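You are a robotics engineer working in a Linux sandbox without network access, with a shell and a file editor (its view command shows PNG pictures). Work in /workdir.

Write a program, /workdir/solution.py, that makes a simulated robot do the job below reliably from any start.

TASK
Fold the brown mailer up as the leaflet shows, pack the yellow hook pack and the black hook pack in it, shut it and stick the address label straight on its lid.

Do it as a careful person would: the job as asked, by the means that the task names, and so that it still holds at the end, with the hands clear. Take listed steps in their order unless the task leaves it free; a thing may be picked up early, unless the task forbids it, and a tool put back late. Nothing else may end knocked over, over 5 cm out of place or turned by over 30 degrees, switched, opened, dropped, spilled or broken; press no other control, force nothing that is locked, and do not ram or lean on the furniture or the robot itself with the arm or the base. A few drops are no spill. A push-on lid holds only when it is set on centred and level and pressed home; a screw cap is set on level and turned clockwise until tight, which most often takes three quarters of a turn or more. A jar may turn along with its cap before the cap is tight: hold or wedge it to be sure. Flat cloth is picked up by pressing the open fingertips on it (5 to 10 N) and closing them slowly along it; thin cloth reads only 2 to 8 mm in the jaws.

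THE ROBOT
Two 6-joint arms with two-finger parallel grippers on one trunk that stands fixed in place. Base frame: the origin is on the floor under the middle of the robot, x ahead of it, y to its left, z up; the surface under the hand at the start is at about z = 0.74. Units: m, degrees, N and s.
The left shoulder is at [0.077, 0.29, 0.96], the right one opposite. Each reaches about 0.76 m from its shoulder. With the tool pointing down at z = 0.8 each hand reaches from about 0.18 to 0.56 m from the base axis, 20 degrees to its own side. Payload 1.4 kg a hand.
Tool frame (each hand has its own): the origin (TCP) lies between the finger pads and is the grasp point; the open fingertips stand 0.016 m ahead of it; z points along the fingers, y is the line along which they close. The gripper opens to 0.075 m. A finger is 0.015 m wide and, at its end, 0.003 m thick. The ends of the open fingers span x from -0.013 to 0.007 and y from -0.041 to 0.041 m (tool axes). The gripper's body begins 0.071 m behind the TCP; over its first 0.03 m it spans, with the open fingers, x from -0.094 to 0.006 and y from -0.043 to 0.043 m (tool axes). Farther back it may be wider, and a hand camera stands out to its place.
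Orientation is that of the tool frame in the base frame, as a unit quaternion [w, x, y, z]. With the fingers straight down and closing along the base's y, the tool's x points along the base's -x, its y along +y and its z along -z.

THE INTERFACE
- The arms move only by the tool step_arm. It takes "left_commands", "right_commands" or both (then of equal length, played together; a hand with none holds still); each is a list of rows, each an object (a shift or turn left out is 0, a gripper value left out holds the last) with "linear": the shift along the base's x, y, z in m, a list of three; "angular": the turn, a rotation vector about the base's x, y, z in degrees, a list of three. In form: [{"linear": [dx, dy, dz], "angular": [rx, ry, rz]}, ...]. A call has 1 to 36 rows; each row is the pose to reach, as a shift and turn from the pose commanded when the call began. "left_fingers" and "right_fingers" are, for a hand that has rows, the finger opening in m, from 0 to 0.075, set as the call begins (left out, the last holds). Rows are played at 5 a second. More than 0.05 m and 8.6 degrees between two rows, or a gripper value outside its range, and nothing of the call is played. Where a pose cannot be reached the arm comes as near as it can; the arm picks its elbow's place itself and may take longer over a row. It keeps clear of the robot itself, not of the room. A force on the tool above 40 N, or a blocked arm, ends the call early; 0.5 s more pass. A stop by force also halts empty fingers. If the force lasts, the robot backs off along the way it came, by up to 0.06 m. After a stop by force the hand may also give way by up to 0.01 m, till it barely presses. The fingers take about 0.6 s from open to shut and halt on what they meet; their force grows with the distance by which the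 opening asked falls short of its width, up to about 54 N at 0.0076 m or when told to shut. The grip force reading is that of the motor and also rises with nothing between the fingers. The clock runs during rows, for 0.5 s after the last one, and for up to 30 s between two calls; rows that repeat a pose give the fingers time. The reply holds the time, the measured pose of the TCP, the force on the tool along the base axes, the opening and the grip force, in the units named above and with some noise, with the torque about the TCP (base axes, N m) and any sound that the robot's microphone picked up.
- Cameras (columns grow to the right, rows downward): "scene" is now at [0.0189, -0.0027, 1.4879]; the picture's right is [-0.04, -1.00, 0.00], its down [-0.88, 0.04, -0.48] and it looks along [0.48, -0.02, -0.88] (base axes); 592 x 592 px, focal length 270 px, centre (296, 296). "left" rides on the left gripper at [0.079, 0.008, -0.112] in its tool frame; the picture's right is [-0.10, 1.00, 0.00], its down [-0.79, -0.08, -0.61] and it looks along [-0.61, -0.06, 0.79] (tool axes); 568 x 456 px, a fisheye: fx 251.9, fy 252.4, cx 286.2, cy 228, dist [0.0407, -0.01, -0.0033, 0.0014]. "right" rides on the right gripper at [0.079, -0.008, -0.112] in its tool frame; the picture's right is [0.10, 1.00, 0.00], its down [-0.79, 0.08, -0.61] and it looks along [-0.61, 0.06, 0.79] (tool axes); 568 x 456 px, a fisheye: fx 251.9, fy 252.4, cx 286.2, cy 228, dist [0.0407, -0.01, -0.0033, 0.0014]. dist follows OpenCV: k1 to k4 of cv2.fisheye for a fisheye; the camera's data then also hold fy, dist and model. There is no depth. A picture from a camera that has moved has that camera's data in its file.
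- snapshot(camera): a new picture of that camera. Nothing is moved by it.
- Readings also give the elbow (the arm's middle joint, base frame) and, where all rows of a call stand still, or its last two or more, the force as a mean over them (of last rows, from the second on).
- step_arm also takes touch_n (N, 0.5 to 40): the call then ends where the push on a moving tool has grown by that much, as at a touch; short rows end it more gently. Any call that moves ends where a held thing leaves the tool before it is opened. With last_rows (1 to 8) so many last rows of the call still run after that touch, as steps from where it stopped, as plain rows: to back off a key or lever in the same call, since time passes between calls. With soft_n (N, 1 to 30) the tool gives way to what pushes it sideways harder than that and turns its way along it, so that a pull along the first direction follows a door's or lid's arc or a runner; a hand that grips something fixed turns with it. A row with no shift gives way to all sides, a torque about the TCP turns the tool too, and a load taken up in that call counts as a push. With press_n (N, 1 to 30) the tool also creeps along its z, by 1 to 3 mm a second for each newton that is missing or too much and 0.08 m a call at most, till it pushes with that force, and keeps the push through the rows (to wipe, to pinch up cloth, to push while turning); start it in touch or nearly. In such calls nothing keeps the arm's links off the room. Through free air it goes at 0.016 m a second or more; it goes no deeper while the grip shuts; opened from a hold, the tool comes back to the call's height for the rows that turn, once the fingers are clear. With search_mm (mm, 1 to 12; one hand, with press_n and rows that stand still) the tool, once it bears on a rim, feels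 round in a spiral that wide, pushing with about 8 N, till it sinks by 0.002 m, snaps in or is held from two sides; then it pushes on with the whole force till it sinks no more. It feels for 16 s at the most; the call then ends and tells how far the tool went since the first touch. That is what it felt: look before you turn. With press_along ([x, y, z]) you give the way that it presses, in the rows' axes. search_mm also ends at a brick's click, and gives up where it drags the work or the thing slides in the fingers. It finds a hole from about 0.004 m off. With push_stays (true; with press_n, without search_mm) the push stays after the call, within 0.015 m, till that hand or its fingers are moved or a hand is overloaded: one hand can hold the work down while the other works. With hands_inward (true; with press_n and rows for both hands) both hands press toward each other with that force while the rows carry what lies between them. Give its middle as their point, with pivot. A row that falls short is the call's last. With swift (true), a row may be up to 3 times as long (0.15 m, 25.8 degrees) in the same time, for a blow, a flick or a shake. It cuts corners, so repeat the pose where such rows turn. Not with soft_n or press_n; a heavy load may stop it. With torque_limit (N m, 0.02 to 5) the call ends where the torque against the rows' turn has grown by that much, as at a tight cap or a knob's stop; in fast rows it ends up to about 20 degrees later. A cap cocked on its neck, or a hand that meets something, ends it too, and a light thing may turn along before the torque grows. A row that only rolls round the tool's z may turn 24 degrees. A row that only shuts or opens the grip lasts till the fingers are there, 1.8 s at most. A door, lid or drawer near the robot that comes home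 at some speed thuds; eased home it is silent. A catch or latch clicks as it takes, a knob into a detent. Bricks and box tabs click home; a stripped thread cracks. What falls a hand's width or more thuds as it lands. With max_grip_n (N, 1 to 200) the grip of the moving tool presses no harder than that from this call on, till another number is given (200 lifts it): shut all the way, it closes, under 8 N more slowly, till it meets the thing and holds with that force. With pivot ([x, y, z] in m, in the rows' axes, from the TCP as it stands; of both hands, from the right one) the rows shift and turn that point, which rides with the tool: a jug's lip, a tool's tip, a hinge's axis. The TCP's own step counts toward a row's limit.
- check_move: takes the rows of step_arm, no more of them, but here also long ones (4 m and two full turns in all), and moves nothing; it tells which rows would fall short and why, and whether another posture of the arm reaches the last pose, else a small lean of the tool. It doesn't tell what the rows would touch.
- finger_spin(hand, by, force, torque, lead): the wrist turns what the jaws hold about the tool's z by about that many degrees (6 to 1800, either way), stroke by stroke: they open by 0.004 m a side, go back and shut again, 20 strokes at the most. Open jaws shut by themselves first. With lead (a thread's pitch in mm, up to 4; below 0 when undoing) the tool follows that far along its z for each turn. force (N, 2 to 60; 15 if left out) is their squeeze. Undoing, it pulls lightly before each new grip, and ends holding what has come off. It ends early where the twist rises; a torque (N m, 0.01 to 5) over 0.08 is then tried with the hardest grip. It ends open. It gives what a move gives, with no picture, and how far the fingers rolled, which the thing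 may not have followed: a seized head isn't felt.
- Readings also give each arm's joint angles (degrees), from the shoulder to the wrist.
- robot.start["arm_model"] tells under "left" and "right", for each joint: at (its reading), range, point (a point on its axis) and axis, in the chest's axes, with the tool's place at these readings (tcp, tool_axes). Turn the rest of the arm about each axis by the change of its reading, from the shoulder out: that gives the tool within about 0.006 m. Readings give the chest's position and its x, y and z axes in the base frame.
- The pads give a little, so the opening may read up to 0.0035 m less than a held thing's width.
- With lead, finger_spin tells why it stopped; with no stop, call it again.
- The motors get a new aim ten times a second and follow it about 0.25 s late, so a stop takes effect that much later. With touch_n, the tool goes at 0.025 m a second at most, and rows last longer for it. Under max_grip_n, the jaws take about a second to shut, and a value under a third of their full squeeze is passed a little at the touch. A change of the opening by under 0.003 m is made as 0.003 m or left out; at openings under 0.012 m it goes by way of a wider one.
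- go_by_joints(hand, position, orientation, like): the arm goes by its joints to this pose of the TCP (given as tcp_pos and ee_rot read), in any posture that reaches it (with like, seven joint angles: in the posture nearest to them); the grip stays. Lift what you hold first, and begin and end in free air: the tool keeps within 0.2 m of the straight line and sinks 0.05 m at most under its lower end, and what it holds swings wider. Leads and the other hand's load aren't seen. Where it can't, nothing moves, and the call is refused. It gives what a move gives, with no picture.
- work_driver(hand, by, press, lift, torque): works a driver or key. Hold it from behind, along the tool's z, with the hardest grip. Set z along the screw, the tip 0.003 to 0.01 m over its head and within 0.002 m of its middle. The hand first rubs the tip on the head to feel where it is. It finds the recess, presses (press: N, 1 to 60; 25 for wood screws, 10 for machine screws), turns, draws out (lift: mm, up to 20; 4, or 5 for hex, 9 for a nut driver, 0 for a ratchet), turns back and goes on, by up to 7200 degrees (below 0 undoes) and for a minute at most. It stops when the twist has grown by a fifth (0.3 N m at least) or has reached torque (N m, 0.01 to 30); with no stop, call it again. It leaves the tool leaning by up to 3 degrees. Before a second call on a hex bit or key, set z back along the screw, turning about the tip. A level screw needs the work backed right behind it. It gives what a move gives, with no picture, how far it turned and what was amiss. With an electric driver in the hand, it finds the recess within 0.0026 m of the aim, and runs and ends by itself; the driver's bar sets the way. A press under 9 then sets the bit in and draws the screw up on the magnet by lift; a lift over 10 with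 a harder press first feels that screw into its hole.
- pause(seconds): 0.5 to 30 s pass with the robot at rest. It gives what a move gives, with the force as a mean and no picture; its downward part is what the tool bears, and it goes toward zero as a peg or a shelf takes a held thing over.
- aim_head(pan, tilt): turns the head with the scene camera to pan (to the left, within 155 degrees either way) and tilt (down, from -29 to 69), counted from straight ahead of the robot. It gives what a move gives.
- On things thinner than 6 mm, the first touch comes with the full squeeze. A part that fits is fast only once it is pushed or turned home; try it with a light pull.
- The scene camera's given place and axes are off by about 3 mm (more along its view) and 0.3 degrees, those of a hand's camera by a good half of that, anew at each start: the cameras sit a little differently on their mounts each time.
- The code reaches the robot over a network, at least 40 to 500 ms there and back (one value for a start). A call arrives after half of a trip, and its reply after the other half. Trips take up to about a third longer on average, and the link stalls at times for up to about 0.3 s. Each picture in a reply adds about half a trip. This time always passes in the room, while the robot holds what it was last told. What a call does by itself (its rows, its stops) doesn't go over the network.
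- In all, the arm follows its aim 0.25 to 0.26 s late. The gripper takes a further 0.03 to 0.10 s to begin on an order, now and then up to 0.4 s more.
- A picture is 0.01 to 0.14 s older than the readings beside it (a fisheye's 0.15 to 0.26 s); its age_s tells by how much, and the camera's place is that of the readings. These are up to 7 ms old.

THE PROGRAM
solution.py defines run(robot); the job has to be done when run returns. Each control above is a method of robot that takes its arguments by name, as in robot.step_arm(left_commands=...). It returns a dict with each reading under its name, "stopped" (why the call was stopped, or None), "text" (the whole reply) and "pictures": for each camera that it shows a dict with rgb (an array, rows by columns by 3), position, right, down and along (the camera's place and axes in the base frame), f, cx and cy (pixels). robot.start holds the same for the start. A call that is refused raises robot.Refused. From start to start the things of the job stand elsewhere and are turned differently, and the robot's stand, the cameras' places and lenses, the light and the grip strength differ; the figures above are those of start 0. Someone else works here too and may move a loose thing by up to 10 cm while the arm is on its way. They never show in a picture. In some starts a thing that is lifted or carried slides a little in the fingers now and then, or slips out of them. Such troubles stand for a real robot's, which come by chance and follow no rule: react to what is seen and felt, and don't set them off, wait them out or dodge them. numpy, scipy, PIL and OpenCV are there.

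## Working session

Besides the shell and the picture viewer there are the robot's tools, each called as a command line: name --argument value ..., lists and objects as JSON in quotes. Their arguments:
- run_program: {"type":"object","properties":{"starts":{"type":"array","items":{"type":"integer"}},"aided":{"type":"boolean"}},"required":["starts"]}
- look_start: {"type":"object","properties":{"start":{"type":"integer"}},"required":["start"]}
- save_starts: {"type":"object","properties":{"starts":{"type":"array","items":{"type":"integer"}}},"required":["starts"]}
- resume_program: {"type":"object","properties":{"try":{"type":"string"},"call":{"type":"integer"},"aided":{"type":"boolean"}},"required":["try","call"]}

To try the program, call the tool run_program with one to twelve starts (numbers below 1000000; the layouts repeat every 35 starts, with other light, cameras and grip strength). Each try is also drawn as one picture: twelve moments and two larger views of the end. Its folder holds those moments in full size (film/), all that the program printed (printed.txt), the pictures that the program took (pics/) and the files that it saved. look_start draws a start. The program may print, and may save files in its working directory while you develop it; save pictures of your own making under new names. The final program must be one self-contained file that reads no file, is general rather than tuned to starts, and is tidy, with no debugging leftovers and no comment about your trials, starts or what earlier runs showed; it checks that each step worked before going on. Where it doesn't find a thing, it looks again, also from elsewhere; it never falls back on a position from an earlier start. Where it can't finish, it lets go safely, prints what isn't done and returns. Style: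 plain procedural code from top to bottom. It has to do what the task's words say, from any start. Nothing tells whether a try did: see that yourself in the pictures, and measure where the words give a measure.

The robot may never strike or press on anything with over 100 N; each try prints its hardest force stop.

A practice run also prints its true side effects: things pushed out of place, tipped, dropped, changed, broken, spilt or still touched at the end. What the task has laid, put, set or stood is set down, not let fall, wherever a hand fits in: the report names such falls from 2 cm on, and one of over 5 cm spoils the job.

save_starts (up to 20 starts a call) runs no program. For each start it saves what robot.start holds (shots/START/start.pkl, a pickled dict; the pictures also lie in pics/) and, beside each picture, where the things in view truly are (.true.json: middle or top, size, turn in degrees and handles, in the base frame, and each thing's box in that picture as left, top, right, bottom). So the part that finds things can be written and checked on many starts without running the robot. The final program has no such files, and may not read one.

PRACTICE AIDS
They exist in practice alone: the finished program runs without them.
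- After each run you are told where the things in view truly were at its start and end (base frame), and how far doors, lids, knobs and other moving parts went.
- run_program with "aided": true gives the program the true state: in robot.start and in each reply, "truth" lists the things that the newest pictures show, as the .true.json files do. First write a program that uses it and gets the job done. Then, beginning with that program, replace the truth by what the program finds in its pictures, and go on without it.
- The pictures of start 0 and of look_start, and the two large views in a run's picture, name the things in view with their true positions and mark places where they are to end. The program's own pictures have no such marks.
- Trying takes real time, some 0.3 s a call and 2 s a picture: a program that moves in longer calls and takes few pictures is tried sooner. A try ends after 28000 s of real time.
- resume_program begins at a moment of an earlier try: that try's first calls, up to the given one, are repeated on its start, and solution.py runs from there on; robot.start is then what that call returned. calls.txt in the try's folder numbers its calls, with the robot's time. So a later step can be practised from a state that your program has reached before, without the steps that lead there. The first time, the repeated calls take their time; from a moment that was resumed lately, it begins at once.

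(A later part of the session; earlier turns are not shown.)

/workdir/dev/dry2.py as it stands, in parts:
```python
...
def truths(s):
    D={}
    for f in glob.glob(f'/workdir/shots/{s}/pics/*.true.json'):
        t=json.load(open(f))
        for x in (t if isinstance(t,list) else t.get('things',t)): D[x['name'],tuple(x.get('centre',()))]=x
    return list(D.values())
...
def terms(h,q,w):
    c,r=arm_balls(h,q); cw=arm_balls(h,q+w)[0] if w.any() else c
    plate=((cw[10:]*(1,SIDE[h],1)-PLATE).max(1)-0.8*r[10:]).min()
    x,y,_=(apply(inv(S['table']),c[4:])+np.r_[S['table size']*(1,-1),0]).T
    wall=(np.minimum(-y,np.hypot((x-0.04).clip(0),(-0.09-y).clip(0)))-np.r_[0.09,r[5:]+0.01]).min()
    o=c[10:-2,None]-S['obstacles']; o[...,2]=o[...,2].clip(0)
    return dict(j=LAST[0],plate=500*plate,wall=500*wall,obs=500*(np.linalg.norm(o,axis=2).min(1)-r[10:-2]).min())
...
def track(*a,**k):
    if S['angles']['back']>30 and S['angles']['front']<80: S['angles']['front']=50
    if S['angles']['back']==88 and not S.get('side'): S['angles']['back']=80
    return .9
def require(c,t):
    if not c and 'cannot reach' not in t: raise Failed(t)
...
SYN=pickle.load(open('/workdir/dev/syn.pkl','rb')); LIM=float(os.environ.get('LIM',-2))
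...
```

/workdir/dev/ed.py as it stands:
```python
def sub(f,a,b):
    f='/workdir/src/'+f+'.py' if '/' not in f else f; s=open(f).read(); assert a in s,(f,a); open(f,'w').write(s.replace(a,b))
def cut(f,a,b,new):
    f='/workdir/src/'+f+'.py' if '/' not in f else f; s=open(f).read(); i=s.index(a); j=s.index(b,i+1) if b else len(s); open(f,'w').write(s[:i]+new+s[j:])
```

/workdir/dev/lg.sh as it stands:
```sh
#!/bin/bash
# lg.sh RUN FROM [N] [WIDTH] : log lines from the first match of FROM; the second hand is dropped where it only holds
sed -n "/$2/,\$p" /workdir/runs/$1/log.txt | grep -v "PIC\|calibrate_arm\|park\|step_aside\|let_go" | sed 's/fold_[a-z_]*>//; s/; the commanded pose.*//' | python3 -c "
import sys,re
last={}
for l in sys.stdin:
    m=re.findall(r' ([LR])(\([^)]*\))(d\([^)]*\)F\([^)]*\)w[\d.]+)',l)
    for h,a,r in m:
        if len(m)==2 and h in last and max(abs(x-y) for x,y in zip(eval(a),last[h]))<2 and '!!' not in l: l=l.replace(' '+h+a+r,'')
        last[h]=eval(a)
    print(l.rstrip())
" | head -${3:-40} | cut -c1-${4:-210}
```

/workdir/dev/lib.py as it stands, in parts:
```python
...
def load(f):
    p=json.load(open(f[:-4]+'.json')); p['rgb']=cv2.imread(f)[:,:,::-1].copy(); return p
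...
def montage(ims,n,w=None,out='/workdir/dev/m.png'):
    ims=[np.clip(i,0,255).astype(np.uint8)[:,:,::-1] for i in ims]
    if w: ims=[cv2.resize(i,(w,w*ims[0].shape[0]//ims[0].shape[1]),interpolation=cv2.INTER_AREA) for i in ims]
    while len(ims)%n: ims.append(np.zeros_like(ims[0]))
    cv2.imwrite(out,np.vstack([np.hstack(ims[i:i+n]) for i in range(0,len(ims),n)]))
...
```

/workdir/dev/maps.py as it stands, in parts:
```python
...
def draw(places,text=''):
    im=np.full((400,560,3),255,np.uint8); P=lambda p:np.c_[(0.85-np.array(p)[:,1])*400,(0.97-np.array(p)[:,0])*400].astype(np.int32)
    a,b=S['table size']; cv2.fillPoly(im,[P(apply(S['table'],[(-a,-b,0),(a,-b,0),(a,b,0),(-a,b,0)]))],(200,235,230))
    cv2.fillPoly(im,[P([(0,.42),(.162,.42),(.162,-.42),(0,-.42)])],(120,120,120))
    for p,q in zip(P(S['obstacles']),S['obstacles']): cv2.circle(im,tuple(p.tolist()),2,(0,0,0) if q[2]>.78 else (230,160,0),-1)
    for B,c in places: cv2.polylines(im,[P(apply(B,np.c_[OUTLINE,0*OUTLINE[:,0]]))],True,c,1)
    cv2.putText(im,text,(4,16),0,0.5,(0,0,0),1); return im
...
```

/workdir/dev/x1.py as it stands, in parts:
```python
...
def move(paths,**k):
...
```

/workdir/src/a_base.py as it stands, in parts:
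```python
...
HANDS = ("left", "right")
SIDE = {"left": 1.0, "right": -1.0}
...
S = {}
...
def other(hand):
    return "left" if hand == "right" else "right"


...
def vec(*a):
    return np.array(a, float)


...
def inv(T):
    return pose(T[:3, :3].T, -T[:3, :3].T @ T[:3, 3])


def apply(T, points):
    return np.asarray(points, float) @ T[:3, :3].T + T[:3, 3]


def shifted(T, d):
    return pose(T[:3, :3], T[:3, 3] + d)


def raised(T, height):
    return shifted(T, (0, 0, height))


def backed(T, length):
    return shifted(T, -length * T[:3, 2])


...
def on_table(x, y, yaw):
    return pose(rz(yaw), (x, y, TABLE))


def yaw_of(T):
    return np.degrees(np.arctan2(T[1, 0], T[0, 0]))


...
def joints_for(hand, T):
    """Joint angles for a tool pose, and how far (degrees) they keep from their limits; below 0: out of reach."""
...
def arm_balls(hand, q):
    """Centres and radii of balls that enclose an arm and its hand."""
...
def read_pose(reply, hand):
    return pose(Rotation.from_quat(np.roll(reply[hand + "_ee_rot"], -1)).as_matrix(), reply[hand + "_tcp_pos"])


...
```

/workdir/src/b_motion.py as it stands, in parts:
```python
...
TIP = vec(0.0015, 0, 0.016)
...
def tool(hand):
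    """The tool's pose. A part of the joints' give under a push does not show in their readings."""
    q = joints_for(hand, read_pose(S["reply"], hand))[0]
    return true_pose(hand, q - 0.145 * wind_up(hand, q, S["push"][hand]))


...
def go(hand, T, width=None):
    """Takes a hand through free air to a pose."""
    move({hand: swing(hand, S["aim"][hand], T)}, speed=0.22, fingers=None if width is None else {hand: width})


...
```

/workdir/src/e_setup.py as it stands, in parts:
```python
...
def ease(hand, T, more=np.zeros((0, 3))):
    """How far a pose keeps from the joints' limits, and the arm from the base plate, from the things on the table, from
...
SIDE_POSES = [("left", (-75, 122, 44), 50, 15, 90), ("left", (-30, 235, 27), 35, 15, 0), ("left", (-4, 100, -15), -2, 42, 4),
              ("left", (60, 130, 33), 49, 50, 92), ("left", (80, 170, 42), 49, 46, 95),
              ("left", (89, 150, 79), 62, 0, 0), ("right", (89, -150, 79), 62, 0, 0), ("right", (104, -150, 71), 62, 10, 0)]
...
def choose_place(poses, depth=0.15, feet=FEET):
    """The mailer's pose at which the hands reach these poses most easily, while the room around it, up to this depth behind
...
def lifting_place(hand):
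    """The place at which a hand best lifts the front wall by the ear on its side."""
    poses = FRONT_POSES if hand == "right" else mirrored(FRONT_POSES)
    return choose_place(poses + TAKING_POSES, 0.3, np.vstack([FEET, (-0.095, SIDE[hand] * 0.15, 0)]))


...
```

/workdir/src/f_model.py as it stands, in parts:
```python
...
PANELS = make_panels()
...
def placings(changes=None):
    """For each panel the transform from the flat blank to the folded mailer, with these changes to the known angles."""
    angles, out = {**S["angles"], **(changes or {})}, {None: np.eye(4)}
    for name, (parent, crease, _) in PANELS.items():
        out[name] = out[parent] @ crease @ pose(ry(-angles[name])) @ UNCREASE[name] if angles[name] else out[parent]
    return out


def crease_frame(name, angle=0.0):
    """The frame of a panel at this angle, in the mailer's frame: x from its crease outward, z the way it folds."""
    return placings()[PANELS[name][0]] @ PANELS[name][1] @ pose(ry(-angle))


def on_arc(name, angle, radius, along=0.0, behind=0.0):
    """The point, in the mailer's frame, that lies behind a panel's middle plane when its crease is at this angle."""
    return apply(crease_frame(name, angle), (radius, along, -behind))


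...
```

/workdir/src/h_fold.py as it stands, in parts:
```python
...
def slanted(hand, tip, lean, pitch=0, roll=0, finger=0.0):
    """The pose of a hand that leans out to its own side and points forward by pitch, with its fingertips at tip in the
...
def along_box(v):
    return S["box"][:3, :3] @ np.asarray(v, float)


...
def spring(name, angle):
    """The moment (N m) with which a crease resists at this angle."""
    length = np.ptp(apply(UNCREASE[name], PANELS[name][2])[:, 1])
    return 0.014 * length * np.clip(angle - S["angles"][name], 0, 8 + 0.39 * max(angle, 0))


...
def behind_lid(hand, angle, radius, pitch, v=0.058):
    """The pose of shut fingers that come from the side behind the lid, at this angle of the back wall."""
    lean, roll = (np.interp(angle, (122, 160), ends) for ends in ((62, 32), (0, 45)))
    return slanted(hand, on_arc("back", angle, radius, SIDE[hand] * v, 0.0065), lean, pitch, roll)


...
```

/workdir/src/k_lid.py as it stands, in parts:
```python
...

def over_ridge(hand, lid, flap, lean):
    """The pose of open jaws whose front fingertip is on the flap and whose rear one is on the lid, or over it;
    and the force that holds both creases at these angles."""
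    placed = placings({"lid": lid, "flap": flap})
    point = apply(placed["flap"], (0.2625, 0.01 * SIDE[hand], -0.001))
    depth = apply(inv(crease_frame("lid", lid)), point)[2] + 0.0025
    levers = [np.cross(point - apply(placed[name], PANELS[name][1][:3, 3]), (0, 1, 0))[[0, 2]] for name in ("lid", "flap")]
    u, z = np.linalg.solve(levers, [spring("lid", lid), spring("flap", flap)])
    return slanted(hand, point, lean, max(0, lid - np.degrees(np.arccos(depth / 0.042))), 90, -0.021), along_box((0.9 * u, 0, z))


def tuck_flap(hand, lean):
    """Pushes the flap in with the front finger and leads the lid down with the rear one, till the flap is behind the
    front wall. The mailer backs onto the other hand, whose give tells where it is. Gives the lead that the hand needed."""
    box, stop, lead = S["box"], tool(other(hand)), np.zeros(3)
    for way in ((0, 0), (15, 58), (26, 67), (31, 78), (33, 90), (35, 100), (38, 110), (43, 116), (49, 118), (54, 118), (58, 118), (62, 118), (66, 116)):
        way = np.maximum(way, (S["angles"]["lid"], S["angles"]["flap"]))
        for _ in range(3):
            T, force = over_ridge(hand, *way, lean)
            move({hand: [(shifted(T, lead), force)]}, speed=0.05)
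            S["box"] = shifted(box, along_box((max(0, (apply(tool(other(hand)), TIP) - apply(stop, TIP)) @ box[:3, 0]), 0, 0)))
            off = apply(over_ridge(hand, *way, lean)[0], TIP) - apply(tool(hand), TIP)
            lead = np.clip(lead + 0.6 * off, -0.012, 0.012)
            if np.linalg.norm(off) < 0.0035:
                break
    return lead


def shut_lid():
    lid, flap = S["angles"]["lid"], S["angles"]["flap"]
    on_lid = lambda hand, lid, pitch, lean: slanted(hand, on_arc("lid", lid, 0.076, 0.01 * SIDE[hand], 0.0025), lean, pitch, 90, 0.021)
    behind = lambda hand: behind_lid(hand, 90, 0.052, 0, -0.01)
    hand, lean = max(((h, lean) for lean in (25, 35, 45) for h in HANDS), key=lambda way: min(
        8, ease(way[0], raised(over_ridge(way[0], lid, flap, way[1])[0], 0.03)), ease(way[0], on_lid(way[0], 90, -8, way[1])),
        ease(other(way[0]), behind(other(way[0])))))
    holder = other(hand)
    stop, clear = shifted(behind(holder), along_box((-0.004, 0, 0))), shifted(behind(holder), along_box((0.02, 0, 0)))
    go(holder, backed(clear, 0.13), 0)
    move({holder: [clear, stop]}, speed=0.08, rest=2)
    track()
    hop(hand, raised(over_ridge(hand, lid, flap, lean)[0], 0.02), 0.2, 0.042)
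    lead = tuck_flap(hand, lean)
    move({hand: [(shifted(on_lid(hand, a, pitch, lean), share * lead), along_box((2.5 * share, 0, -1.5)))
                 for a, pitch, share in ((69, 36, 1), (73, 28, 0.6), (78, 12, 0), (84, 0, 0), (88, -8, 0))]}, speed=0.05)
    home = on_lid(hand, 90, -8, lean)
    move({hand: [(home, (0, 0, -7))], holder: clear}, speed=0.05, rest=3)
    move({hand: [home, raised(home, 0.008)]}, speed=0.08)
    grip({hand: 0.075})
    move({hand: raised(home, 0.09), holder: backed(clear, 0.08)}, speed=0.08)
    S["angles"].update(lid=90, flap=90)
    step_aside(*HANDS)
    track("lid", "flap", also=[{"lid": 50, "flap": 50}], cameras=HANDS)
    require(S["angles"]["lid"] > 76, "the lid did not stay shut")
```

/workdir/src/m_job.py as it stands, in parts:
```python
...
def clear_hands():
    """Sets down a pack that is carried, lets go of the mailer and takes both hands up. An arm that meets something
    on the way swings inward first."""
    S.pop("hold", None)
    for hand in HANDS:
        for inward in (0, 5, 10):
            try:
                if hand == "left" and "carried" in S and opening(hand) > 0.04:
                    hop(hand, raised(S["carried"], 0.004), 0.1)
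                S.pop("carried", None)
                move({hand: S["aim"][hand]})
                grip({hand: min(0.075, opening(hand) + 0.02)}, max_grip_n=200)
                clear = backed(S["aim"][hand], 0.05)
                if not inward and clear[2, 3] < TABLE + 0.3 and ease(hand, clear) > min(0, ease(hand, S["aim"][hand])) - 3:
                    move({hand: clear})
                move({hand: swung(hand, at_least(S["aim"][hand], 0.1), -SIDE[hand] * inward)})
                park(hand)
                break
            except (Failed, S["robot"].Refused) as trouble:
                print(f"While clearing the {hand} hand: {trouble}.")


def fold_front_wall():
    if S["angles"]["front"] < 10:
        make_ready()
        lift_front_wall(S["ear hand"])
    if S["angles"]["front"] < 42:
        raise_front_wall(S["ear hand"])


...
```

```bash
cd /workdir; cat > /tmp/e.py <<'E'
exec(open('dev/ed.py').read())
cut('k_lid','def over_ridge','    move({hand: [(shifted(on_lid(hand, a, pitch','''def over_ridge(hand, lid, flap, lean):
    """The pose of open jaws whose front fingertip is on the flap and whose rear one is on the lid, or over it;
    their opening; and the force that holds both creases at these angles."""
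    placed, width = placings({"lid": lid, "flap": flap}), np.interp(flap, (80, 100), (0.054, 0.042))
    point = apply(placed["flap"], (0.2625, 0.01 * SIDE[hand], -0.001))
    depth = apply(inv(crease_frame("lid", lid)), point)[2] + 0.0025
    levers = [np.cross(point - apply(placed[name], PANELS[name][1][:3, 3]), (0, 1, 0))[[0, 2]] for name in ("lid", "flap")]
    u, z = np.linalg.solve(levers, [spring("lid", lid), spring("flap", flap)])
    pitch = max(0, lid - np.degrees(np.arccos(depth / width)))
    return slanted(hand, point, lean, pitch, 90, -width / 2), width, along_box((u * np.interp(lid, (35, 49), (0.9, 0.4)), 0, z))


def tuck_flap(hand, lean):
    """Pushes the flap in with the front finger and leads the lid down with the rear one, till the flap is behind the
    front wall. The mailer backs onto the other hand, whose give tells where it is. Gives the lead that the hand needed."""
    box, stop, lead = S["box"], tool(other(hand)), np.zeros(3)
    for way in ((0, 0), (15, 58), (26, 67), (31, 78), (33, 90), (35, 100), (38, 110), (43, 116), (49, 118), (54, 118), (58, 118), (62, 118), (66, 116)):
        way = np.maximum(way, (S["angles"]["lid"], S["angles"]["flap"]))
        for _ in range(3):
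            T, width, force = over_ridge(hand, *way, lean)
            move({hand: [(shifted(T, lead), force)]}, speed=0.05, fingers={hand: width})
            S["box"] = shifted(box, along_box((max(0, (apply(tool(other(hand)), TIP) - apply(stop, TIP)) @ box[:3, 0]), 0, 0)))
            off = apply(over_ridge(hand, *way, lean)[0], TIP) - apply(tool(hand), TIP)
            lead = np.clip(lead + 0.6 * off, -0.016, 0.016)
            if np.linalg.norm(off) < 0.0035:
                break
        require(np.linalg.norm(off) < 0.015, "the tuck flap jammed")
    return lead


def shut_lid():
    on_lid = lambda hand, lid, pitch, lean: slanted(hand, on_arc("lid", lid, 0.076, 0.01 * SIDE[hand], 0.0025), lean, pitch, 90, 0.021)
    above = lambda hand, lean: raised(over_ridge(hand, S["angles"]["lid"], S["angles"]["flap"], lean)[0], 0.035)
    behind = lambda hand: behind_lid(hand, 90, 0.052, 0, -0.01)
    hand, lean = max(((h, lean) for lean in (25, 35, 45) for h in HANDS), key=lambda way: min(
        8, ease(way[0], above(*way)), ease(way[0], on_lid(way[0], 90, -8, way[1])), ease(other(way[0]), behind(other(way[0])))))
    holder = other(hand)
    stop, clear = shifted(behind(holder), along_box((-0.004, 0, 0))), shifted(behind(holder), along_box((0.02, 0, 0)))
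    go(holder, backed(clear, 0.13), 0)
    move({holder: [clear, stop]}, speed=0.08, rest=2)
    track("lid", "flap", also=[{"lid": 43, "flap": 70}])
    go(hand, shifted(above(hand, lean), along_box((0, 0.13 * SIDE[hand], 0))), 0.054)
    go(hand, above(hand, lean))
    lead = tuck_flap(hand, lean)
''')
sub('m_job','''                move({hand: S["aim"][hand]})
''','''                S["aim"][hand], S["push"][hand] = tool(hand), np.zeros(3)
                move({hand: S["aim"][hand]})
''')
E
python3 /tmp/e.py; F='grep -v ^time\|^left_\|^right_'; dev/lg.sh 100_start3 "===== fold_side_left" 36 190 | $F; echo; dev/lg.sh 100_start7 "===== fold_side_left" 14 220 | $F
```

```text
===== fold_side_left t=258 Lid=1 rfe=25 rbe=-1 lw=12 rw=1
125 pinch>hop R(-82,-71,70)d(-1,-1,-1)F(-0,-2,2)w64.9 |  box-6,-2,+0
126 pinch_front_wall>pinch R(-70,-42,31)d(-3,-5,4)F(-2,-2,2)w64.9 |  box-6,-2,+0 !! right hand out of reach, approached as far as the arm can: row 3 (row 3: the arm would meet the robot's bo
127 pinch>grip R(-70,-42,31)d(4,-1,7)F(0,-1,1)w2.5 | F=70 B=55 box+4,-2,-1 t1
128 hold_front_wall R(-58,-42,33)d(2,-1,6)F(-5,-1,2)w2.5 | F=87 Lid=-0 box+3,-2,+0 t1
129 hold_front_wall L(0,210,130)d(-1,-0,-1)F(-3,-1,-0)w0.0 R(-58,-42,35)d(-1,-3,6)F(-3,-1,2)w2.5 | B=51 box-3,-2,+1 t1
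130 hold_front_wall R(-58,-42,33)d(3,1,9)F(2,3,12)w2.5 |  box-2,-2,+1
   track 0.91 box-2,-3,-0 back 53/51 at [414.  110.2] 9
132 hop L(91,171,17)d(1,1,0)F(-2,-0,4)w0.0 |  box-2,-3,-0
133 fold_back_ear L(95,129,12)d(-1,6,-4)F(1,2,-2)w0.0 |  box-2,-3,-0
134 bend L(66,43,34)d(1,4,-2)F(-0,1,2)w0.0 | B=43 lbe=163 box-3,-4,-0
135 fold_back_ear L(34,69,113)d(0,1,0)F(-1,-1,-4)w0.0 | lbe=86 box-3,-4,-0
136 hop L(-75,122,44)d(-0,1,-1)F(0,-0,3)w0.0 |  box-3,-4,-0
137 bend L(-44,47,45)d(-4,1,-1)F(3,-0,-2)w0.0 | lfe=167 box-3,-4,-0
138 fold_front_ear L(-10,100,90)d(-0,1,-1)F(3,-1,-2)w0.0 | lfe=88 box-3,-4,-0
139 right_back_wall>go L(104,150,71)d(-1,0,-1)F(-7,-4,2)w0.0 |  box-3,-4,-0
140 right_back_wall>push_lid L(49,58,81)d(-10,0,-2)F(-1,0,-1)w0.0 | lw=9 box-2,-5,-1
141 right_back_wall>leave_lid L(89,150,79)d(0,1,0)F(-6,-4,3)w0.0 |  box-2,-5,-1
142 get_under_side>hop L(-30,235,27)d(-1,-0,-1)F(-0,-2,3)w0.0 |  box-2,-5,-1
143 get_under_side R(-59,-50,42)d(3,-3,11)F(2,2,3)w2.5 | ro=5 rt=5 box+2,-7,-1 t10
144 get_under_side L(-30,190,7)d(0,3,-1)F(2,4,-0)w0.0 |  box+4,-9,-1 t10
145 get_under_side R(-57,-43,34)d(7,-3,9)F(-4,-2,9)w2.5 | lo=12 lt=7 li=6 ro=1 rt=1 box+5,-8,-1
   track 0.85 box-3,-2,-0 at [422.5 105.4] 8
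147 roll_side L(-20,148,90)d(-2,2,-3)F(-1,1,-0)w0.0 R(-64,-37,34)d(7,-2,9)F(0,0,10)w2.5 | F=89 lo=49 box-2,-3,-1
148 roll_side L(-8,70,56)d(1,3,8)F(-1,6,5)w60.1 | B=47 lfe=109 lbe=103 lo=91 lt=45 li=27 box-2,-3,-1
149 roll_side L(5,74,44)d(5,-16,24)F(-5,6,15)w46.4 | lfe=118 lt=31 li=50 box+11,-16,-5
150 roll_side L(16,74,31)d(39,-12,41)F(1,2,10)w28.3 | lfe=104 box+19,-22,-6
151 roll_side L(36,78,24)d(40,-16,48)F(-1,4,8)w28.3 | lfe=101 lt=34 li=47 box+19,-22,-6
152 roll_side L(36,85,24)d(29,-8,35)F(0,1,5)w11.1 | F=87 lfe=94 lbe=95 lt=25 li=32 box+19,-21,-5
153 roll_side>grip L(36,85,24)d(17,-3,23)F(-1,2,6)w0.0 | lfe=90 box+19,-21,-5
FAILED Failed('the left side wall did not roll over') F=87 B=47 lfe=90 rfe=25 lbe=94 lo=90 lt=25 li=31 rt=1 lw=9
154 clear_hands L(36,85,24)d(17,-3,23)F(-0,1,6)w0.0 |  box+19,-21,-5
155 clear_hands>grip L(36,85,24)d(20,6,26)F(-1,1,3)w19.7 | lfe=98 lbe=98 lt=35 box+19,-21,-5 !! left hand out of reach, approached as far as the arm can: row 1 (row 1: the arm can't take tha
156 clear_hands>grip L(36,85,24)d(20,6,26)F(-1,2,3)w19.7 |  box+19,-21,-5
157 clear_hands L(-3,85,55)d(7,4,6)F(2,0,2)w19.9 | lfe=90 lbe=94 lt=25 box+16,-20,-3
158 clear_hands L(-3,85,100)d(2,4,2)F(2,2,-4)w19.9 | lbe=86 lo=69 box+16,-19,-3

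===== fold_side_left t=265 lbe=-6 rbe=-6 lw=13 rw=1
123 pinch>hop R(-86,-71,68)d(-2,-0,-1)F(0,-0,3)w59.9 |  box-1,-6,+0
124 pinch_front_wall>pinch R(-70,-42,31)d(-1,-0,-2)F(-1,-2,2)w59.9 | B=82 box-1,-6,+0
125 pinch>grip R(-70,-42,31)d(5,4,3)F(-2,-1,2)w2.5 | F=63 B=78 box+9,-5,-1 t1
126 hold_front_wall R(-58,-42,33)d(6,4,4)F(-4,-1,4)w2.6 | F=86 box+7,-6,-1
127 hold_front_wall L(0,210,130)d(1,-1,-0)F(3,-1,0)w0.0 R(-58,-42,35)d(6,-2,1)F(-2,-3,3)w2.6 | B=74 box+10,-12,-2
128 hold_front_wall R(-58,-42,33)d(5,1,7)F(-3,-1,11)w2.5 |  box+4,-10,-2
   track 0.92 box-2,-7,-0 back 73/74 at [402.8  57.3] 1
130 hop L(87,171,33)d(-0,-0,-0)F(-4,-1,3)w0.0 |  box-2,-7,-0
131 fold_back_ear L(89,129,24)d(0,5,-3)F(1,3,-3)w0.0 R(-63,-41,33)d(5,2,7)F(-2,-3,12)w2.5 |  box-2,-7,-0
132 bend L(54,43,35)d(2,3,-1)F(-1,-1,2)w0.0 | B=63 lbe=161 box-2,-7,-0
133 fold_back_ear L(15,69,102)d(0,-0,0)F(-1,-1,-3)w0.0 | lbe=85 box-2,-7,-0
134 hop L(-58,125,45)d(-1,0,-1)F(0,-0,4)w0.0 |  box-2,-7,-0
135 bend L(-44,47,45)d(-4,-0,-1)F(2,0,-1)w0.0 | lfe=172 box-2,-7,-0
```

```bash
cd /workdir; F='grep -v ^time\|^left_\|^right_'; dev/lg.sh 100_start3 "raise_back_wall" 22 190 | $F; echo; dev/lg.sh 100_start7 "^135 " 7 220 | $F; grep -h "track.*front.*back" runs/100_start*/log.txt | cut -c1-80;  grep -h "insist" runs/100_start*/log.txt | cut -c1-140
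```

```text
114 raise_back_wall>hold R(-12,-172,3)d(2,4,8)F(0,-2,27)w69.3 |  box+0,+2,+0
115 raise_back_wall>go L(157,150,48)d(-0,0,-1)F(-9,-4,2)w0.0 |  box+0,+2,+0
116 raise_back_wall>push_lid L(21,58,71)d(3,6,-4)F(4,2,-2)w0.0 | B=90 lw=10 box-35,+9,+10
   track 0.65 box-5,-3,-1 at [360.5  71.1] 6
118 raise_back_wall>push_lid L(-15,58,23)d(7,2,0)F(2,2,5)w0.0 R(-17,-184,3)d(4,6,9)F(-1,-1,25)w69.3 | B=116 Lid=3 lw=12 box-50,+5,+13
119 raise_back_wall>insist |  box-52,+5,+14
120 raise_back_wall>insist | B=114 box-60,+5,+17
121 raise_back_wall>leave_lid L(83,150,81)d(-0,1,1)F(-6,-3,2)w0.0 | B=59 box-68,+5,+19
   track 0.92 box-6,-2,+0 front 44/-999 back 66/-999 at [296.5  74.5] 25
===== fold_side_left t=258 Lid=1 rfe=25 rbe=-1 lw=12 rw=1
125 pinch>hop R(-82,-71,70)d(-1,-1,-1)F(-0,-2,2)w64.9 |  box-6,-2,+0
126 pinch_front_wall>pinch R(-70,-42,31)d(-3,-5,4)F(-2,-2,2)w64.9 |  box-6,-2,+0 !! right hand out of reach, approached as far as the arm can: row 3 (row 3: the arm would meet the robot's bo
127 pinch>grip R(-70,-42,31)d(4,-1,7)F(0,-1,1)w2.5 | F=70 B=55 box+4,-2,-1 t1
128 hold_front_wall R(-58,-42,33)d(2,-1,6)F(-5,-1,2)w2.5 | F=87 Lid=-0 box+3,-2,+0 t1
129 hold_front_wall L(0,210,130)d(-1,-0,-1)F(-3,-1,-0)w0.0 R(-58,-42,35)d(-1,-3,6)F(-3,-1,2)w2.5 | B=51 box-3,-2,+1 t1
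130 hold_front_wall R(-58,-42,33)d(3,1,9)F(2,3,12)w2.5 |  box-2,-2,+1
   track 0.91 box-2,-3,-0 back 53/51 at [414.  110.2] 9
132 hop L(91,171,17)d(1,1,0)F(-2,-0,4)w0.0 |  box-2,-3,-0
133 fold_back_ear L(95,129,12)d(-1,6,-4)F(1,2,-2)w0.0 |  box-2,-3,-0
134 bend L(66,43,34)d(1,4,-2)F(-0,1,2)w0.0 | B=43 lbe=163 box-3,-4,-0
135 fold_back_ear L(34,69,113)d(0,1,0)F(-1,-1,-4)w0.0 | lbe=86 box-3,-4,-0
136 hop L(-75,122,44)d(-0,1,-1)F(0,-0,3)w0.0 |  box-3,-4,-0

135 bend L(-44,47,45)d(-4,-0,-1)F(2,0,-1)w0.0 R(-63,-41,33)d(4,2,7)F(1,0,9)w2.5 | lfe=172 box-2,-7,-0
136 fold_front_ear L(-10,100,90)d(-1,0,-1)F(4,-1,-1)w0.0 | lfe=92 box-2,-7,-0
137 right_back_wall>go L(104,150,71)d(-2,0,-0)F(-6,-3,1)w0.0 |  box-2,-7,-0
138 right_back_wall>push_lid L(49,58,81)d(10,5,0)F(5,3,-0)w0.0 | F=90 B=92 Lid=4 box-0,-10,-1 t3
139 right_back_wall>leave_lid L(89,150,79)d(-2,-1,0)F(-7,-3,1)w0.0 | F=87 B=82 box+0,-9,-1
140 get_under_side>hop L(-30,235,27)d(1,-1,15)F(1,-0,-0)w0.0 | Lid=1 box+3,-5,-0 t1 !! the left forearm leant on something, up to 11 N | stopped in row 10 (left hand): the arm was blocked
FAILED Failed('a move was cut short: stopped in row 10 (left hand): the arm was blocked
   track 0.96 box-1,+2,-0 front 48/-999 back 42/-999 lid -1/-999 at [449.1 -38.4
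   track 0.92 box-1,+3,-0 front 48/-999 back 84/-999 at [432.5 -37.1] 4
   track 0.98 box-3,+2,+0 front 16/-999 back -3/-999 lid 4/-999 at [335.7  95.3]
   track 0.97 box-2,-2,+0 front 47/-999 back 44/-999 lid -6/-999 at [389.7  56.2
   track 0.92 box-6,-2,+0 front 44/-999 back 66/-999 at [296.5  74.5] 25
   track 0.83 box-5,-3,-0 front 45/-999 back 55/-999 lid -6/-999 left outer 48/-
   track 0.93 box+0,-1,-1 front 48/-999 back 44/-999 lid 1/-999 at [392.6 -31.1]
   track 0.94 box+2,-0,+0 front 49/-999 back 81/-999 at [379.9 -29.8] 4
   track 0.90 box-2,-6,+0 front 48/-999 back 45/-999 lid 2/-999 at [419.8   3.3]
   track 0.92 box-1,-6,+0 front 48/-999 back 82/-999 at [401.1   6.2] 4
   track 0.92 box-2,-5,+0 front 48/-999 back 80/-999 lid 0/-999 left outer 0/-99
   track 0.97 box+3,-1,-0 front 48/-999 back 46/-999 lid -5/-999 at [409.4  10. 
   track 0.92 box+3,-2,+1 front 49/-999 back 88/-999 at [391.2  14.5] 2
117 raise_back_wall>insist L(-15,58,23)d(30,-10,21)F(6,-2,8)w0.0 R(-9,-173,3)d(2,1,5)F(2,-1,23)w70.1 | B=142 lbe=-12 rbe=-12 box-4,+1,+2
118 raise_back_wall>insist L(-15,58,23)d(29,-11,20)F(7,-2,10)w0.0 R(-9,-173,3)d(3,-1,6)F(-2,-1,24)w70.1 | B=145 lbe=-19 rbe=-19 box-5,+2,+2
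119 raise_back_wall>insist L(-15,58,23)d(6,2,-1)F(2,1,3)w0.0 R(-17,-184,3)d(4,6,11)F(1,-3,23)w69.3 |  box-52,+5,+14
120 raise_back_wall>insist L(-15,58,23)d(-2,3,-3)F(3,0,2)w0.0 R(-17,-184,3)d(4,5,11)F(0,-2,23)w69.3 | B=114 box-60,+5,+17
117 raise_back_wall>insist L(-15,58,23)d(28,-11,19)F(5,0,8)w0.0 R(-9,-175,3)d(-1,1,10)F(-2,-3,28)w70.6 | B=142 lbe=-10 rbe=-10 box-2,-4,+2
118 raise_back_wall>insist L(-15,58,23)d(28,-13,19)F(6,-0,8)w0.0 R(-9,-175,3)d(-1,-1,10)F(-3,-3,29)w70.8 | B=144 lbe=-17 rbe=-17 box-2,-4,+2
117 raise_back_wall>insist L(-15,58,23)d(32,-7,19)F(6,0,8)w0.0 R(-8,-180,3)d(1,2,7)F(-0,-1,24)w69.9 | B=142 lbe=-10 rbe=-10 box-4,-13,+2
118 raise_back_wall>insist L(-15,58,23)d(32,-6,18)F(6,0,10)w0.0 R(-8,-180,3)d(2,-0,7)F(-1,-3,25)w69.9 | B=145 lbe=-18 rbe=-18 box-5,-13,+2
122 raise_back_wall>insist L(-15,58,23)d(32,-9,19)F(6,-2,6)w0.0 R(-8,-179,3)d(1,1,8)F(-0,-2,26)w70.2 | B=142 lbe=-10 rbe=-10 box+1,-6,+2
123 raise_back_wall>insist L(-15,58,23)d(28,-10,18)F(8,-2,8)w0.0 R(-8,-179,3)d(3,-1,9)F(-0,-2,26)w70.2 | B=145 lbe=-18 rbe=-18 box+0,-6,+2
```

```bash
cd /workdir; cat > /tmp/t.py <<'E'
exec(open('/workdir/dev/dry2.py').read().split("if __name__")[0])
np.set_printoptions(precision=3,suppress=True)
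for s in range(35):
    l=[x for x in truths(s) if 'lever' in x['name']]
    if l: print(s,l[0]['centre'],apply(inv(SYN[s][0]['table']),l[0]['centre'])+(0.325,-0.55,0),l[0].get('size'),l[0].get('handles'))
d=pickle.load(open(sorted(glob.glob('/workdir/runs/100_start3/st_117.pkl'))[0],'rb')); print((inv(d['box'])@d['hold'][1])[:3,:3],d['hold'][2])
for f in sorted(glob.glob('/workdir/runs/100_start7/st_17*.pkl')):
    d=pickle.load(open(f,'rb')); S.clear(); S.update(d); r=d['reply']; print(f,r['left_joint angles'],r['left_elbow'],r['left_tcp_pos'],S['table'][:2,3],S['table size'],yaw_of(S['table']))
    q=joints_for('left',read_pose(r,'left'))[0]; c,rad=arm_balls('left',q); print(np.c_[c,rad][4:12]); print(terms('left',q,np.zeros(6)))
E
python3 /tmp/t.py; ls runs/100_start7/pics | tail -3; ls runs/100_start7/film
```

```text
11 [0.139, 0.514, 1.021] [-0.151 -0.066  0.281] None [[0.108, 0.436, 1.022]]
13 [0.139, 0.514, 1.021] [-0.151 -0.066  0.281] None [[0.108, 0.436, 1.022]]
19 [0.239, 0.514, 1.021] [ 0.049 -0.016  0.281] None [[0.208, 0.436, 1.022]]
[[ 0.139 -0.978  0.155]
 [-0.743  0.     0.669]
 [-0.655 -0.208 -0.727]] 17.386236102313635
/workdir/runs/100_start7/st_170.pkl [-21.2, 18.6, 0.0, 126.7, 28.6, 46.6, -19.9] [0.157, 0.3381, 1.21] [0.3529, 0.3028, 0.8345] [ 0.555 -0.01 ] [0.325 0.545] -1.4033418597069752e-14
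[[0.157 0.338 1.21  0.06 ]
 [0.235 0.368 1.195 0.05 ]
 [0.262 0.378 1.154 0.05 ]
 [0.288 0.389 1.113 0.05 ]
 [0.31  0.397 1.08  0.05 ]
 [0.333 0.406 1.043 0.05 ]
 [0.333 0.406 1.043 0.04 ]
 [0.341 0.409 0.969 0.04 ]]
{'j': 0, 'plate': np.float64(27.969738954316977), 'wall': np.float64(-0.3326983426945491), 'obs': np.float64(46.33218035129422)}
186_scene.png
199_scene.json
199_scene.png
00_0s.png
01_4s.png
02_44s.png
03_73s.png
04_106s.png
05_128s.png
06_168s.png
07_201s.png
08_233s.png
09_265s.png
10_344s.png
11_378s.png
```

```bash
cd /workdir; export OMP_NUM_THREADS=1 OPENBLAS_NUM_THREADS=1; cat > /tmp/t.py <<'E'
exec(open('/workdir/dev/maps.py').read().split("if __name__")[0])
import time
np.set_printoptions(precision=1,suppress=True)
S.clear(); S.update(pickle.load(open(glob.glob('/workdir/runs/100_start7/ck_*fold_side_left.pkl')[0],'rb'))[2])
t=time.time(); B,bad=choose_place(SIDE_POSES); print(time.time()-t,B[:2,3]*100,yaw_of(B),bad); pl=[(B,(255,0,0))]
for B in (B,on_table(.33,-.03,-11),on_table(.36,-.13,-10),on_table(.403,.057,1)):
    S['box']=B; print([round(float(ease(h,slanted(h,vec(*tp)/1000,*sl)))) for h,tp,*sl in SIDE_POSES],[round(float(ease('left',slanted('left',(-.03,.235,.007),35,p)))) for p in (30,35,25,20,15)])
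ims=[draw(pl,'7')]
for r in ('100_start26','100_start31'):
    S.clear(); S.update(pickle.load(open(glob.glob(f'/workdir/runs/{r}/ck_*fold_front_wall.pkl')[0],'rb'))[2]); ims.append(draw([(lifting_place(h)[0],c) for h,c in zip(HANDS,((255,0,0),(0,0,255)))],r)); print([lifting_place(h)[1] for h in HANDS])
montage(ims,3)
E
python3 /tmp/t.py;  F='grep -v ^time\|^left_\|^right_'; dev/lg.sh 100_start26 "raise_front_wall" 6 260 | $F; echo;  dev/lg.sh 100_start31 "===== put_in_pack_black" 42 200 | $F | grep -v "clear_hands"
```

```text
0.9028494358062744 [39.   6.2] 2.6361785706644736 1.9044551367655058
[17, 4, 26, 4, 17, 9, 5, 5] [-1, -1, 1, 2, 2]
[18, 25, 9, 23, 21, 22, 22, 19] [17, 16, 17, 17, 16]
[32, 48, 23, 27, 25, 22, 22, 27] [38, 33, 42, 45, 47]
[11, 5, 34, 11, 18, 13, 2, 1] [3, 2, 3, 3, 3]
[np.float64(1.3299700483940882), np.float64(0.3624584191439239)]
[np.float64(7.488803723110459), np.float64(0.8860835130730321)]
80 raise_front_wall>hold L(48,40,3)d(-1,-3,5)F(1,0,27)w0.0 |  box-3,+2,+0
81 raise_front_wall>hop R(-101,-25,51)d(1,0,-1)F(0,-1,3)w50.2 |  box-3,+2,+0
82 raise_front_wall L(48,40,3)d(3,-3,5)F(0,0,27)w0.0 R(-53,-25,52)d(-54,-3,-12)F(1,0,2)w50.2 |  box-3,+2,+0 !! right hand out of reach, approached as far as the arm can: row 2 (row 2: the arm would meet the robot's body; short by 0.013 m and 0.0 degrees)
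83 raise_front_wall L(48,40,3)d(3,-3,5)F(-0,-1,27)w0.0 R(-53,-25,52)d(-54,-3,-12)F(-0,-0,2)w50.2 |  box-3,+2,+0 !! right hand out of reach, approached as far as the arm can: row 1 (row 1: the arm would meet the robot's body; short by 0.01 m and 0.0 degrees)
FAILED Failed('a move was cut short: the pose is out of reach') F=18 rfe=25
84 clear_hands L(43,45,-3)d(2,-5,8)F(-0,1,1)w0.0 |  box-3,+2,+0

===== put_in_pack_black t=504 Lid=1 lt=89 lw=12
   track 0.96 box-0,-1,-1 lid 1/1 at [394.1  70. ] -0
241 seek>go L(-108,251,244)d(-2,0,-2)F(0,-0,1)w55.0 |  box-0,-1,-1
244 seek>go L(23,192,244)d(-2,-1,-0)F(-3,1,-2)w55.0 |  box-0,-1,-1
247 take_pack>go L(175,95,97)d(-4,2,-5)F(-2,-1,-1)w75.0 |  box-0,-1,-1
249 carry_in>take_pack L(180,97,7)d(-2,1,-1)F(-2,-0,1)w75.0 |  box-0,-1,-1
250 take_pack>grip L(180,97,7)d(-1,1,-1)F(4,1,3)w46.8 |  box-0,-1,-1
FAILED Failed('the left arm cannot reach its pose') B=90 Lid=1 lfe=90 lbe=90 rbe=90 lo=90 lt=89 li=90 lw=12
   track 0.96 box+1,-1,-1 lid 1/1 at [393.5  69.9] -0
   track 0.96 box-0,-1,-1 lid 1/1 at [394.1  70. ] -0
271 seek>go L(-107,251,244)d(-3,-0,-4)F(-1,1,1)w75.0 |  box-0,-1,-1
274 seek>go L(23,192,244)d(-2,0,-2)F(-7,1,-3)w75.0 |  box-0,-1,-1
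277 take_pack>go L(172,99,97)d(-5,1,-4)F(-10,0,-1)w75.0 |  box-0,-1,-1
279 carry_in>take_pack L(180,98,7)d(-1,2,-1)F(-3,0,3)w75.0 |  box-0,-1,-1
280 take_pack>grip L(180,98,7)d(-1,1,-1)F(2,0,3)w0.0 |  box-0,-1,-1
FAILED Failed('the black pack was not caught') B=90 Lid=1 lfe=90 lbe=90 rbe=90 lo=90 lt=89 li=90 lw=12
===== end t=569 cpu=20 B=90 Lid=1 lfe=90 lbe=90 rbe=90 lo=90 lt=89 li=90 lw=12
```

View /workdir/dev/m.png

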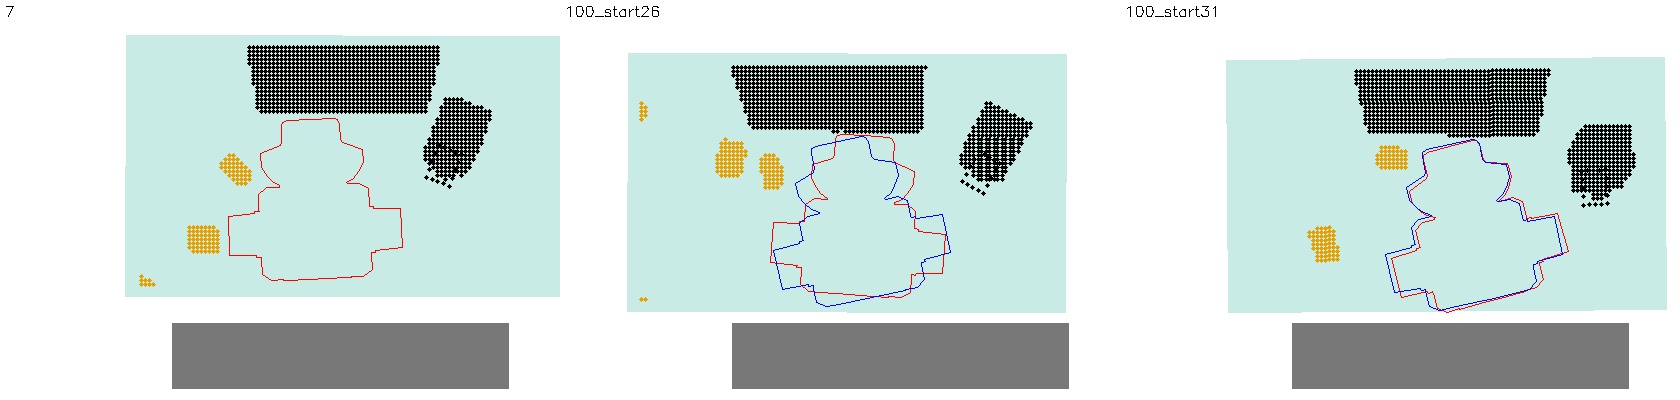

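```bash
cd /workdir; sed -n '/^250 /,/^268 /p' runs/100_start31/log.txt | grep -v "PIC\|park" | cut -c1-150 | head -14; dev/lg.sh 100_start1 "===== put_in_pack_black" 9 160; cat src/g_things.py; python3 - <<'E'
import pickle,glob
for r,ns in (('100_start31',(240,242,245,248,270,272,275,278)),('100_start1',range(230,262))):
  for n in ns:
    for f in glob.glob(f'/workdir/runs/{r}/st_{n}.pkl'):
        d=pickle.load(open(f,'rb')); print(r,n,[(t['centre'],t['yaw']) for t in d['_truth'] if t['name']=='hook pack'])
E
```

```text
250 take_pack>grip L(180,97,7)d(-1,1,-1)F(4,1,3)w46.8 |  box-0,-1,-1
FAILED Failed('the left arm cannot reach its pose') B=90 Lid=1 lfe=90 lbe=90 rbe=90 lo=90 lt=89 li=90 lw=12
251 clear_hands>hop L(180,97,11)d(4,3,2)F(-0,-0,2)w46.8 |  box-0,-1,-1
252 clear_hands L(180,97,11)d(3,3,1)F(1,-1,2)w46.8 |  box-0,-1,-1
253 clear_hands>grip L(180,97,11)d(-1,4,-4)F(4,0,2)w66.8 |  box-0,-1,-1
254 clear_hands L(184,129,48)d(-4,4,-3)F(0,-0,-0)w67.0 |  box-0,-1,-1
255 clear_hands L(184,129,48)d(-1,3,3)F(-8,-2,1)w67.0 |  box-0,-1,-1
256 clear_hands>grip L(184,129,48)d(-4,4,-3)F(-1,-0,-0)w75.0 |  box-0,-1,-1
257 clear_hands L(184,129,48)d(-4,2,-6)F(5,1,0)w75.0 |  box-0,-1,-1
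258 clear_hands>grip L(184,129,48)d(-4,2,-6)F(4,1,0)w75.0 |  box-0,-1,-1
259 clear_hands R(-79,-391,440)d(-3,1,3)F(0,-0,-0)w0.0 |  box-0,-1,-1
260 clear_hands>grip R(-79,-391,440)d(-3,1,2)F(-0,1,-2)w19.9 |  box-0,-1,-1
261 clear_hands R(-79,-391,440)d(-3,1,2)F(-1,-1,-2)w19.9 |  box-0,-1,-1
   track 0.96 box+1,-1,-1 lid 1/1 at [393.5  69.9] -0
===== put_in_pack_black t=474 lw=13 rw=1
   track 0.94 box-4,+3,-0 lid 1/-999 at [413.1 -18.7] -2
243 take_pack>go L(142,371,97)d(-1,1,-2)F(-6,-2,1)w75.0 |  box-4,+3,-0
245 carry_in>take_pack L(142,372,7)d(5,1,8)F(-0,-1,3)w75.0 |  box-4,+3,-0 !! the left forearm leant on something, up to 9 N
246 take_pack>grip L(142,372,7)d(3,-1,5)F(-1,-1,3)w0.0 |  box-4,+3,-0 !! the left forearm leant on something, up to 6 N
FAILED Failed('the black pack was not caught') F=90 B=89 lfe=90 lbe=90 lo=90 lt=89 li=91 lw=13 rw=1
247 clear_hands L(142,372,7)d(3,-1,5)F(-1,-1,2)w0.0 |  box-4,+3,-0
248 clear_hands>grip L(142,372,7)d(3,-1,4)F(-2,-2,3)w19.9 |  box-4,+3,-0 !! the left forearm leant on something, up to 5 N
249 clear_hands L(142,372,100)d(-0,0,-2)F(-1,-0,-2)w19.9 |  box-4,+3,-0 !! the left forearm leant on something, up to 4 N


# ---------------------------------------------------------------- the table, the packs and the label
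# A pack's frame: origin on the table under its middle, x along it.
# The label's frame: origin in its middle, x along it toward the end that lies on the feeder.

def rectangle(length, width):
    return vec((1, 1), (1, -1), (-1, -1), (-1, 1)) * (length / 2, width / 2)


PACK = np.array([(x, y, z) for x, y in rectangle(0.072, 0.048) for z in (0, 0.018)])
LABEL = np.c_[rectangle(0.085, 0.06), np.zeros(4)]
FEEDER_TOP = 0.075


def find_table(picture):
    """Finds the table top's middle and turn, with x leading away from the robot, and half its depth and width."""
    cell, top = 0.005, S["table colour"]
    xs, ys = np.arange(-0.3, 1.5, cell), np.arange(-0.9, 1.3, cell)
    rgb = plan_view(picture, on_table(0, 0, 0), xs, ys)
    mask = (np.abs(rgb / (rgb.sum(-1, keepdims=True) + 1) - top / top.sum()).max(-1) < 0.025) & (rgb.sum(-1) > 0.62 * top.sum())
    _, parts, stats, _ = cv2.connectedComponentsWithStats(cv2.morphologyEx(mask.astype(np.uint8), cv2.MORPH_OPEN, np.ones((7, 7))))
    cells = np.argwhere((parts > 0) & (stats[parts, 4] * cell ** 2 > 0.01))
    require(len(cells), "the table is not in sight")
    (i, j), size, yaw = cv2.minAreaRect(cells)
    x, y, yaw = xs[0] + i * cell, ys[0] + j * cell, yaw + 90 * (size[0] > size[1])
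    S["table"] = on_table(x, y, yaw + 180 * (rz(yaw)[:2, 0] @ (x, y) < 0))
    S["table size"] = np.sort(size) * cell / 2


def is_dark(rgb):
    table = rgb[is_table(rgb) > 0.9]
    level = np.median(table.sum(-1)) if len(table) > 100 else 280
    return (1 - is_table(rgb)) * ramp(rgb.sum(-1) / level, 0.8, 0.6), level


def white_vote(rgb):
    """1 on white paper, also between the bars of its print, and -1 elsewhere."""
    white = (1 - is_table(rgb)) * ramp(np.abs(warmth(rgb)), 0.09, 0.05) * ramp(rgb.sum(-1) / is_dark(rgb)[1], 1.05, 1.55)
    return 2 * cv2.morphologyEx(white.astype(np.float32), cv2.MORPH_CLOSE, np.ones((5, 5))) - 1


def yellow_vote(rgb):
    return 2 * cv2.morphologyEx(is_yellow(rgb).astype(np.float32), cv2.MORPH_CLOSE, np.ones((7, 7))) - 1


def black_vote(rgb):
    black = (1 - is_table(rgb)) * ramp(warmth(rgb), 0.07, 0.04)
    return 2 * cv2.morphologyEx(black.astype(np.float32), cv2.MORPH_OPEN, np.ones((4, 4))) - 1


def printed_vote(rgb):
    """As black_vote, but only near white print, of which the robot's dark parts have none."""
    dark, level = is_dark(rgb)
    near = lambda mask: cv2.dilate(mask.astype(np.float32), np.ones((19, 19)))
    vote = black_vote(rgb)
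    return np.minimum(vote, 1.3 * near(np.maximum(vote, 0) * ramp(rgb.sum(-1) / level, 0.9, 1.2)) * near(dark) - 0.3)


def fit_pack(picture, rough):
    """A pack's pose near a rough one, and how well it agrees with the picture."""
    vote_of = lambda rgb: 1 - 2 * is_table(rgb)
    solids_of = lambda x: [apply(nudged(rough, x), PACK + np.sign(PACK) * (1, 1, 0) * x[3] / 1000)]
    x, agreement = fit_solids([picture], vote_of, rough[:3, 3], 0.09, solids_of, vec(6, 6, 10, 1))
    return nudged(rough, x), agreement


def find_pack(colour, picture):
    """The pose of a pack that lies free on the table, or None."""
    rough, seen = search_outline(picture, yellow_vote if colour == "yellow" else printed_vote,
                                 rectangle(0.076, 0.052), 0.01, range(0, 180, 10), 0.003)
    pack, agreement = fit_pack(picture, rough)
    return pack if seen > 0.55 and agreement > 0.6 else None


def fit_label(picture, rough, free_height=0.01):
    """The label's pose near a rough one, and how well it agrees with the picture."""
    placed = lambda x: raised(nudged(rough, x), x[3] / 1000)
    x, agreement = fit_solids([picture], white_vote, rough[:3, 3], 0.09, lambda x: [apply(placed(x), LABEL)], vec(5, 5, 4, free_height))
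    return placed(x), agreement


def find_label(picture):
    """The pose of the label on its feeder, or None."""
    rough, seen = search_outline(picture, white_vote, LABEL[:, :2], FEEDER_TOP, range(0, 180, 6), 0.003)
    label, agreement = fit_label(picture, raised(rough, FEEDER_TOP))
    dark = is_dark(plan_view(picture, label, np.linspace(-0.12, 0.12, 81), np.linspace(-0.1, 0.1, 67)))[0]
    if dark[:20, 18:49].mean() > dark[-20:, 18:49].mean():
        label = label @ pose(rz(180))
    return label if seen > 0.55 and agreement > 0.6 else None
100_start31 240 [([0.401, 0.034, 0.752], -1.0), ([0.572, 0.168, 0.749], 81.0)]
100_start31 242 [([0.401, 0.034, 0.752], -1.0), ([0.572, 0.168, 0.749], 81.0)]
100_start31 245 [([0.401, 0.034, 0.752], -1.0), ([0.572, 0.168, 0.749], 81.0)]
100_start31 248 [([0.401, 0.034, 0.752], -1.0), ([0.572, 0.168, 0.749], 81.0)]
100_start31 270 [([0.401, 0.034, 0.752], -1.0), ([0.571, 0.171, 0.749], 81.0)]
100_start31 272 [([0.401, 0.034, 0.752], -1.0), ([0.571, 0.171, 0.749], 81.0)]
100_start31 275 [([0.401, 0.034, 0.752], -1.0), ([0.571, 0.171, 0.749], 81.0)]
100_start31 278 [([0.401, 0.034, 0.752], -1.0), ([0.571, 0.171, 0.749], 81.0)]
100_start1 236 [([0.411, -0.047, 0.752], 177.0), ([0.561, 0.351, 0.749], -29.0)]
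100_start1 237 [([0.411, -0.047, 0.752], 177.0), ([0.561, 0.351, 0.749], -29.0)]
100_start1 239 [([0.411, -0.047, 0.752], 177.0), ([0.561, 0.351, 0.749], -29.0)]
100_start1 240 [([0.411, -0.047, 0.752], 177.0), ([0.561, 0.351, 0.749], -29.0)]
100_start1 242 [([0.411, -0.047, 0.752], 177.0), ([0.561, 0.351, 0.749], -29.0)]
100_start1 244 [([0.411, -0.047, 0.752], 177.0), ([0.561, 0.351, 0.749], -29.0)]
100_start1 256 [([0.411, -0.047, 0.752], 177.0), ([0.599, 0.309, 0.749], -18.0)]
100_start1 258 [([0.411, -0.047, 0.752], 177.0), ([0.599, 0.309, 0.749], -18.0)]
100_start1 259 [([0.411, -0.047, 0.752], 177.0), ([0.599, 0.309, 0.749], -18.0)]
100_start1 261 [([0.411, -0.047, 0.752], 177.0), ([0.599, 0.309, 0.749], -18.0)]Exception ignored on flushing sys.stdout:
BrokenPipeError: [Errno 32] Broken pipe
```

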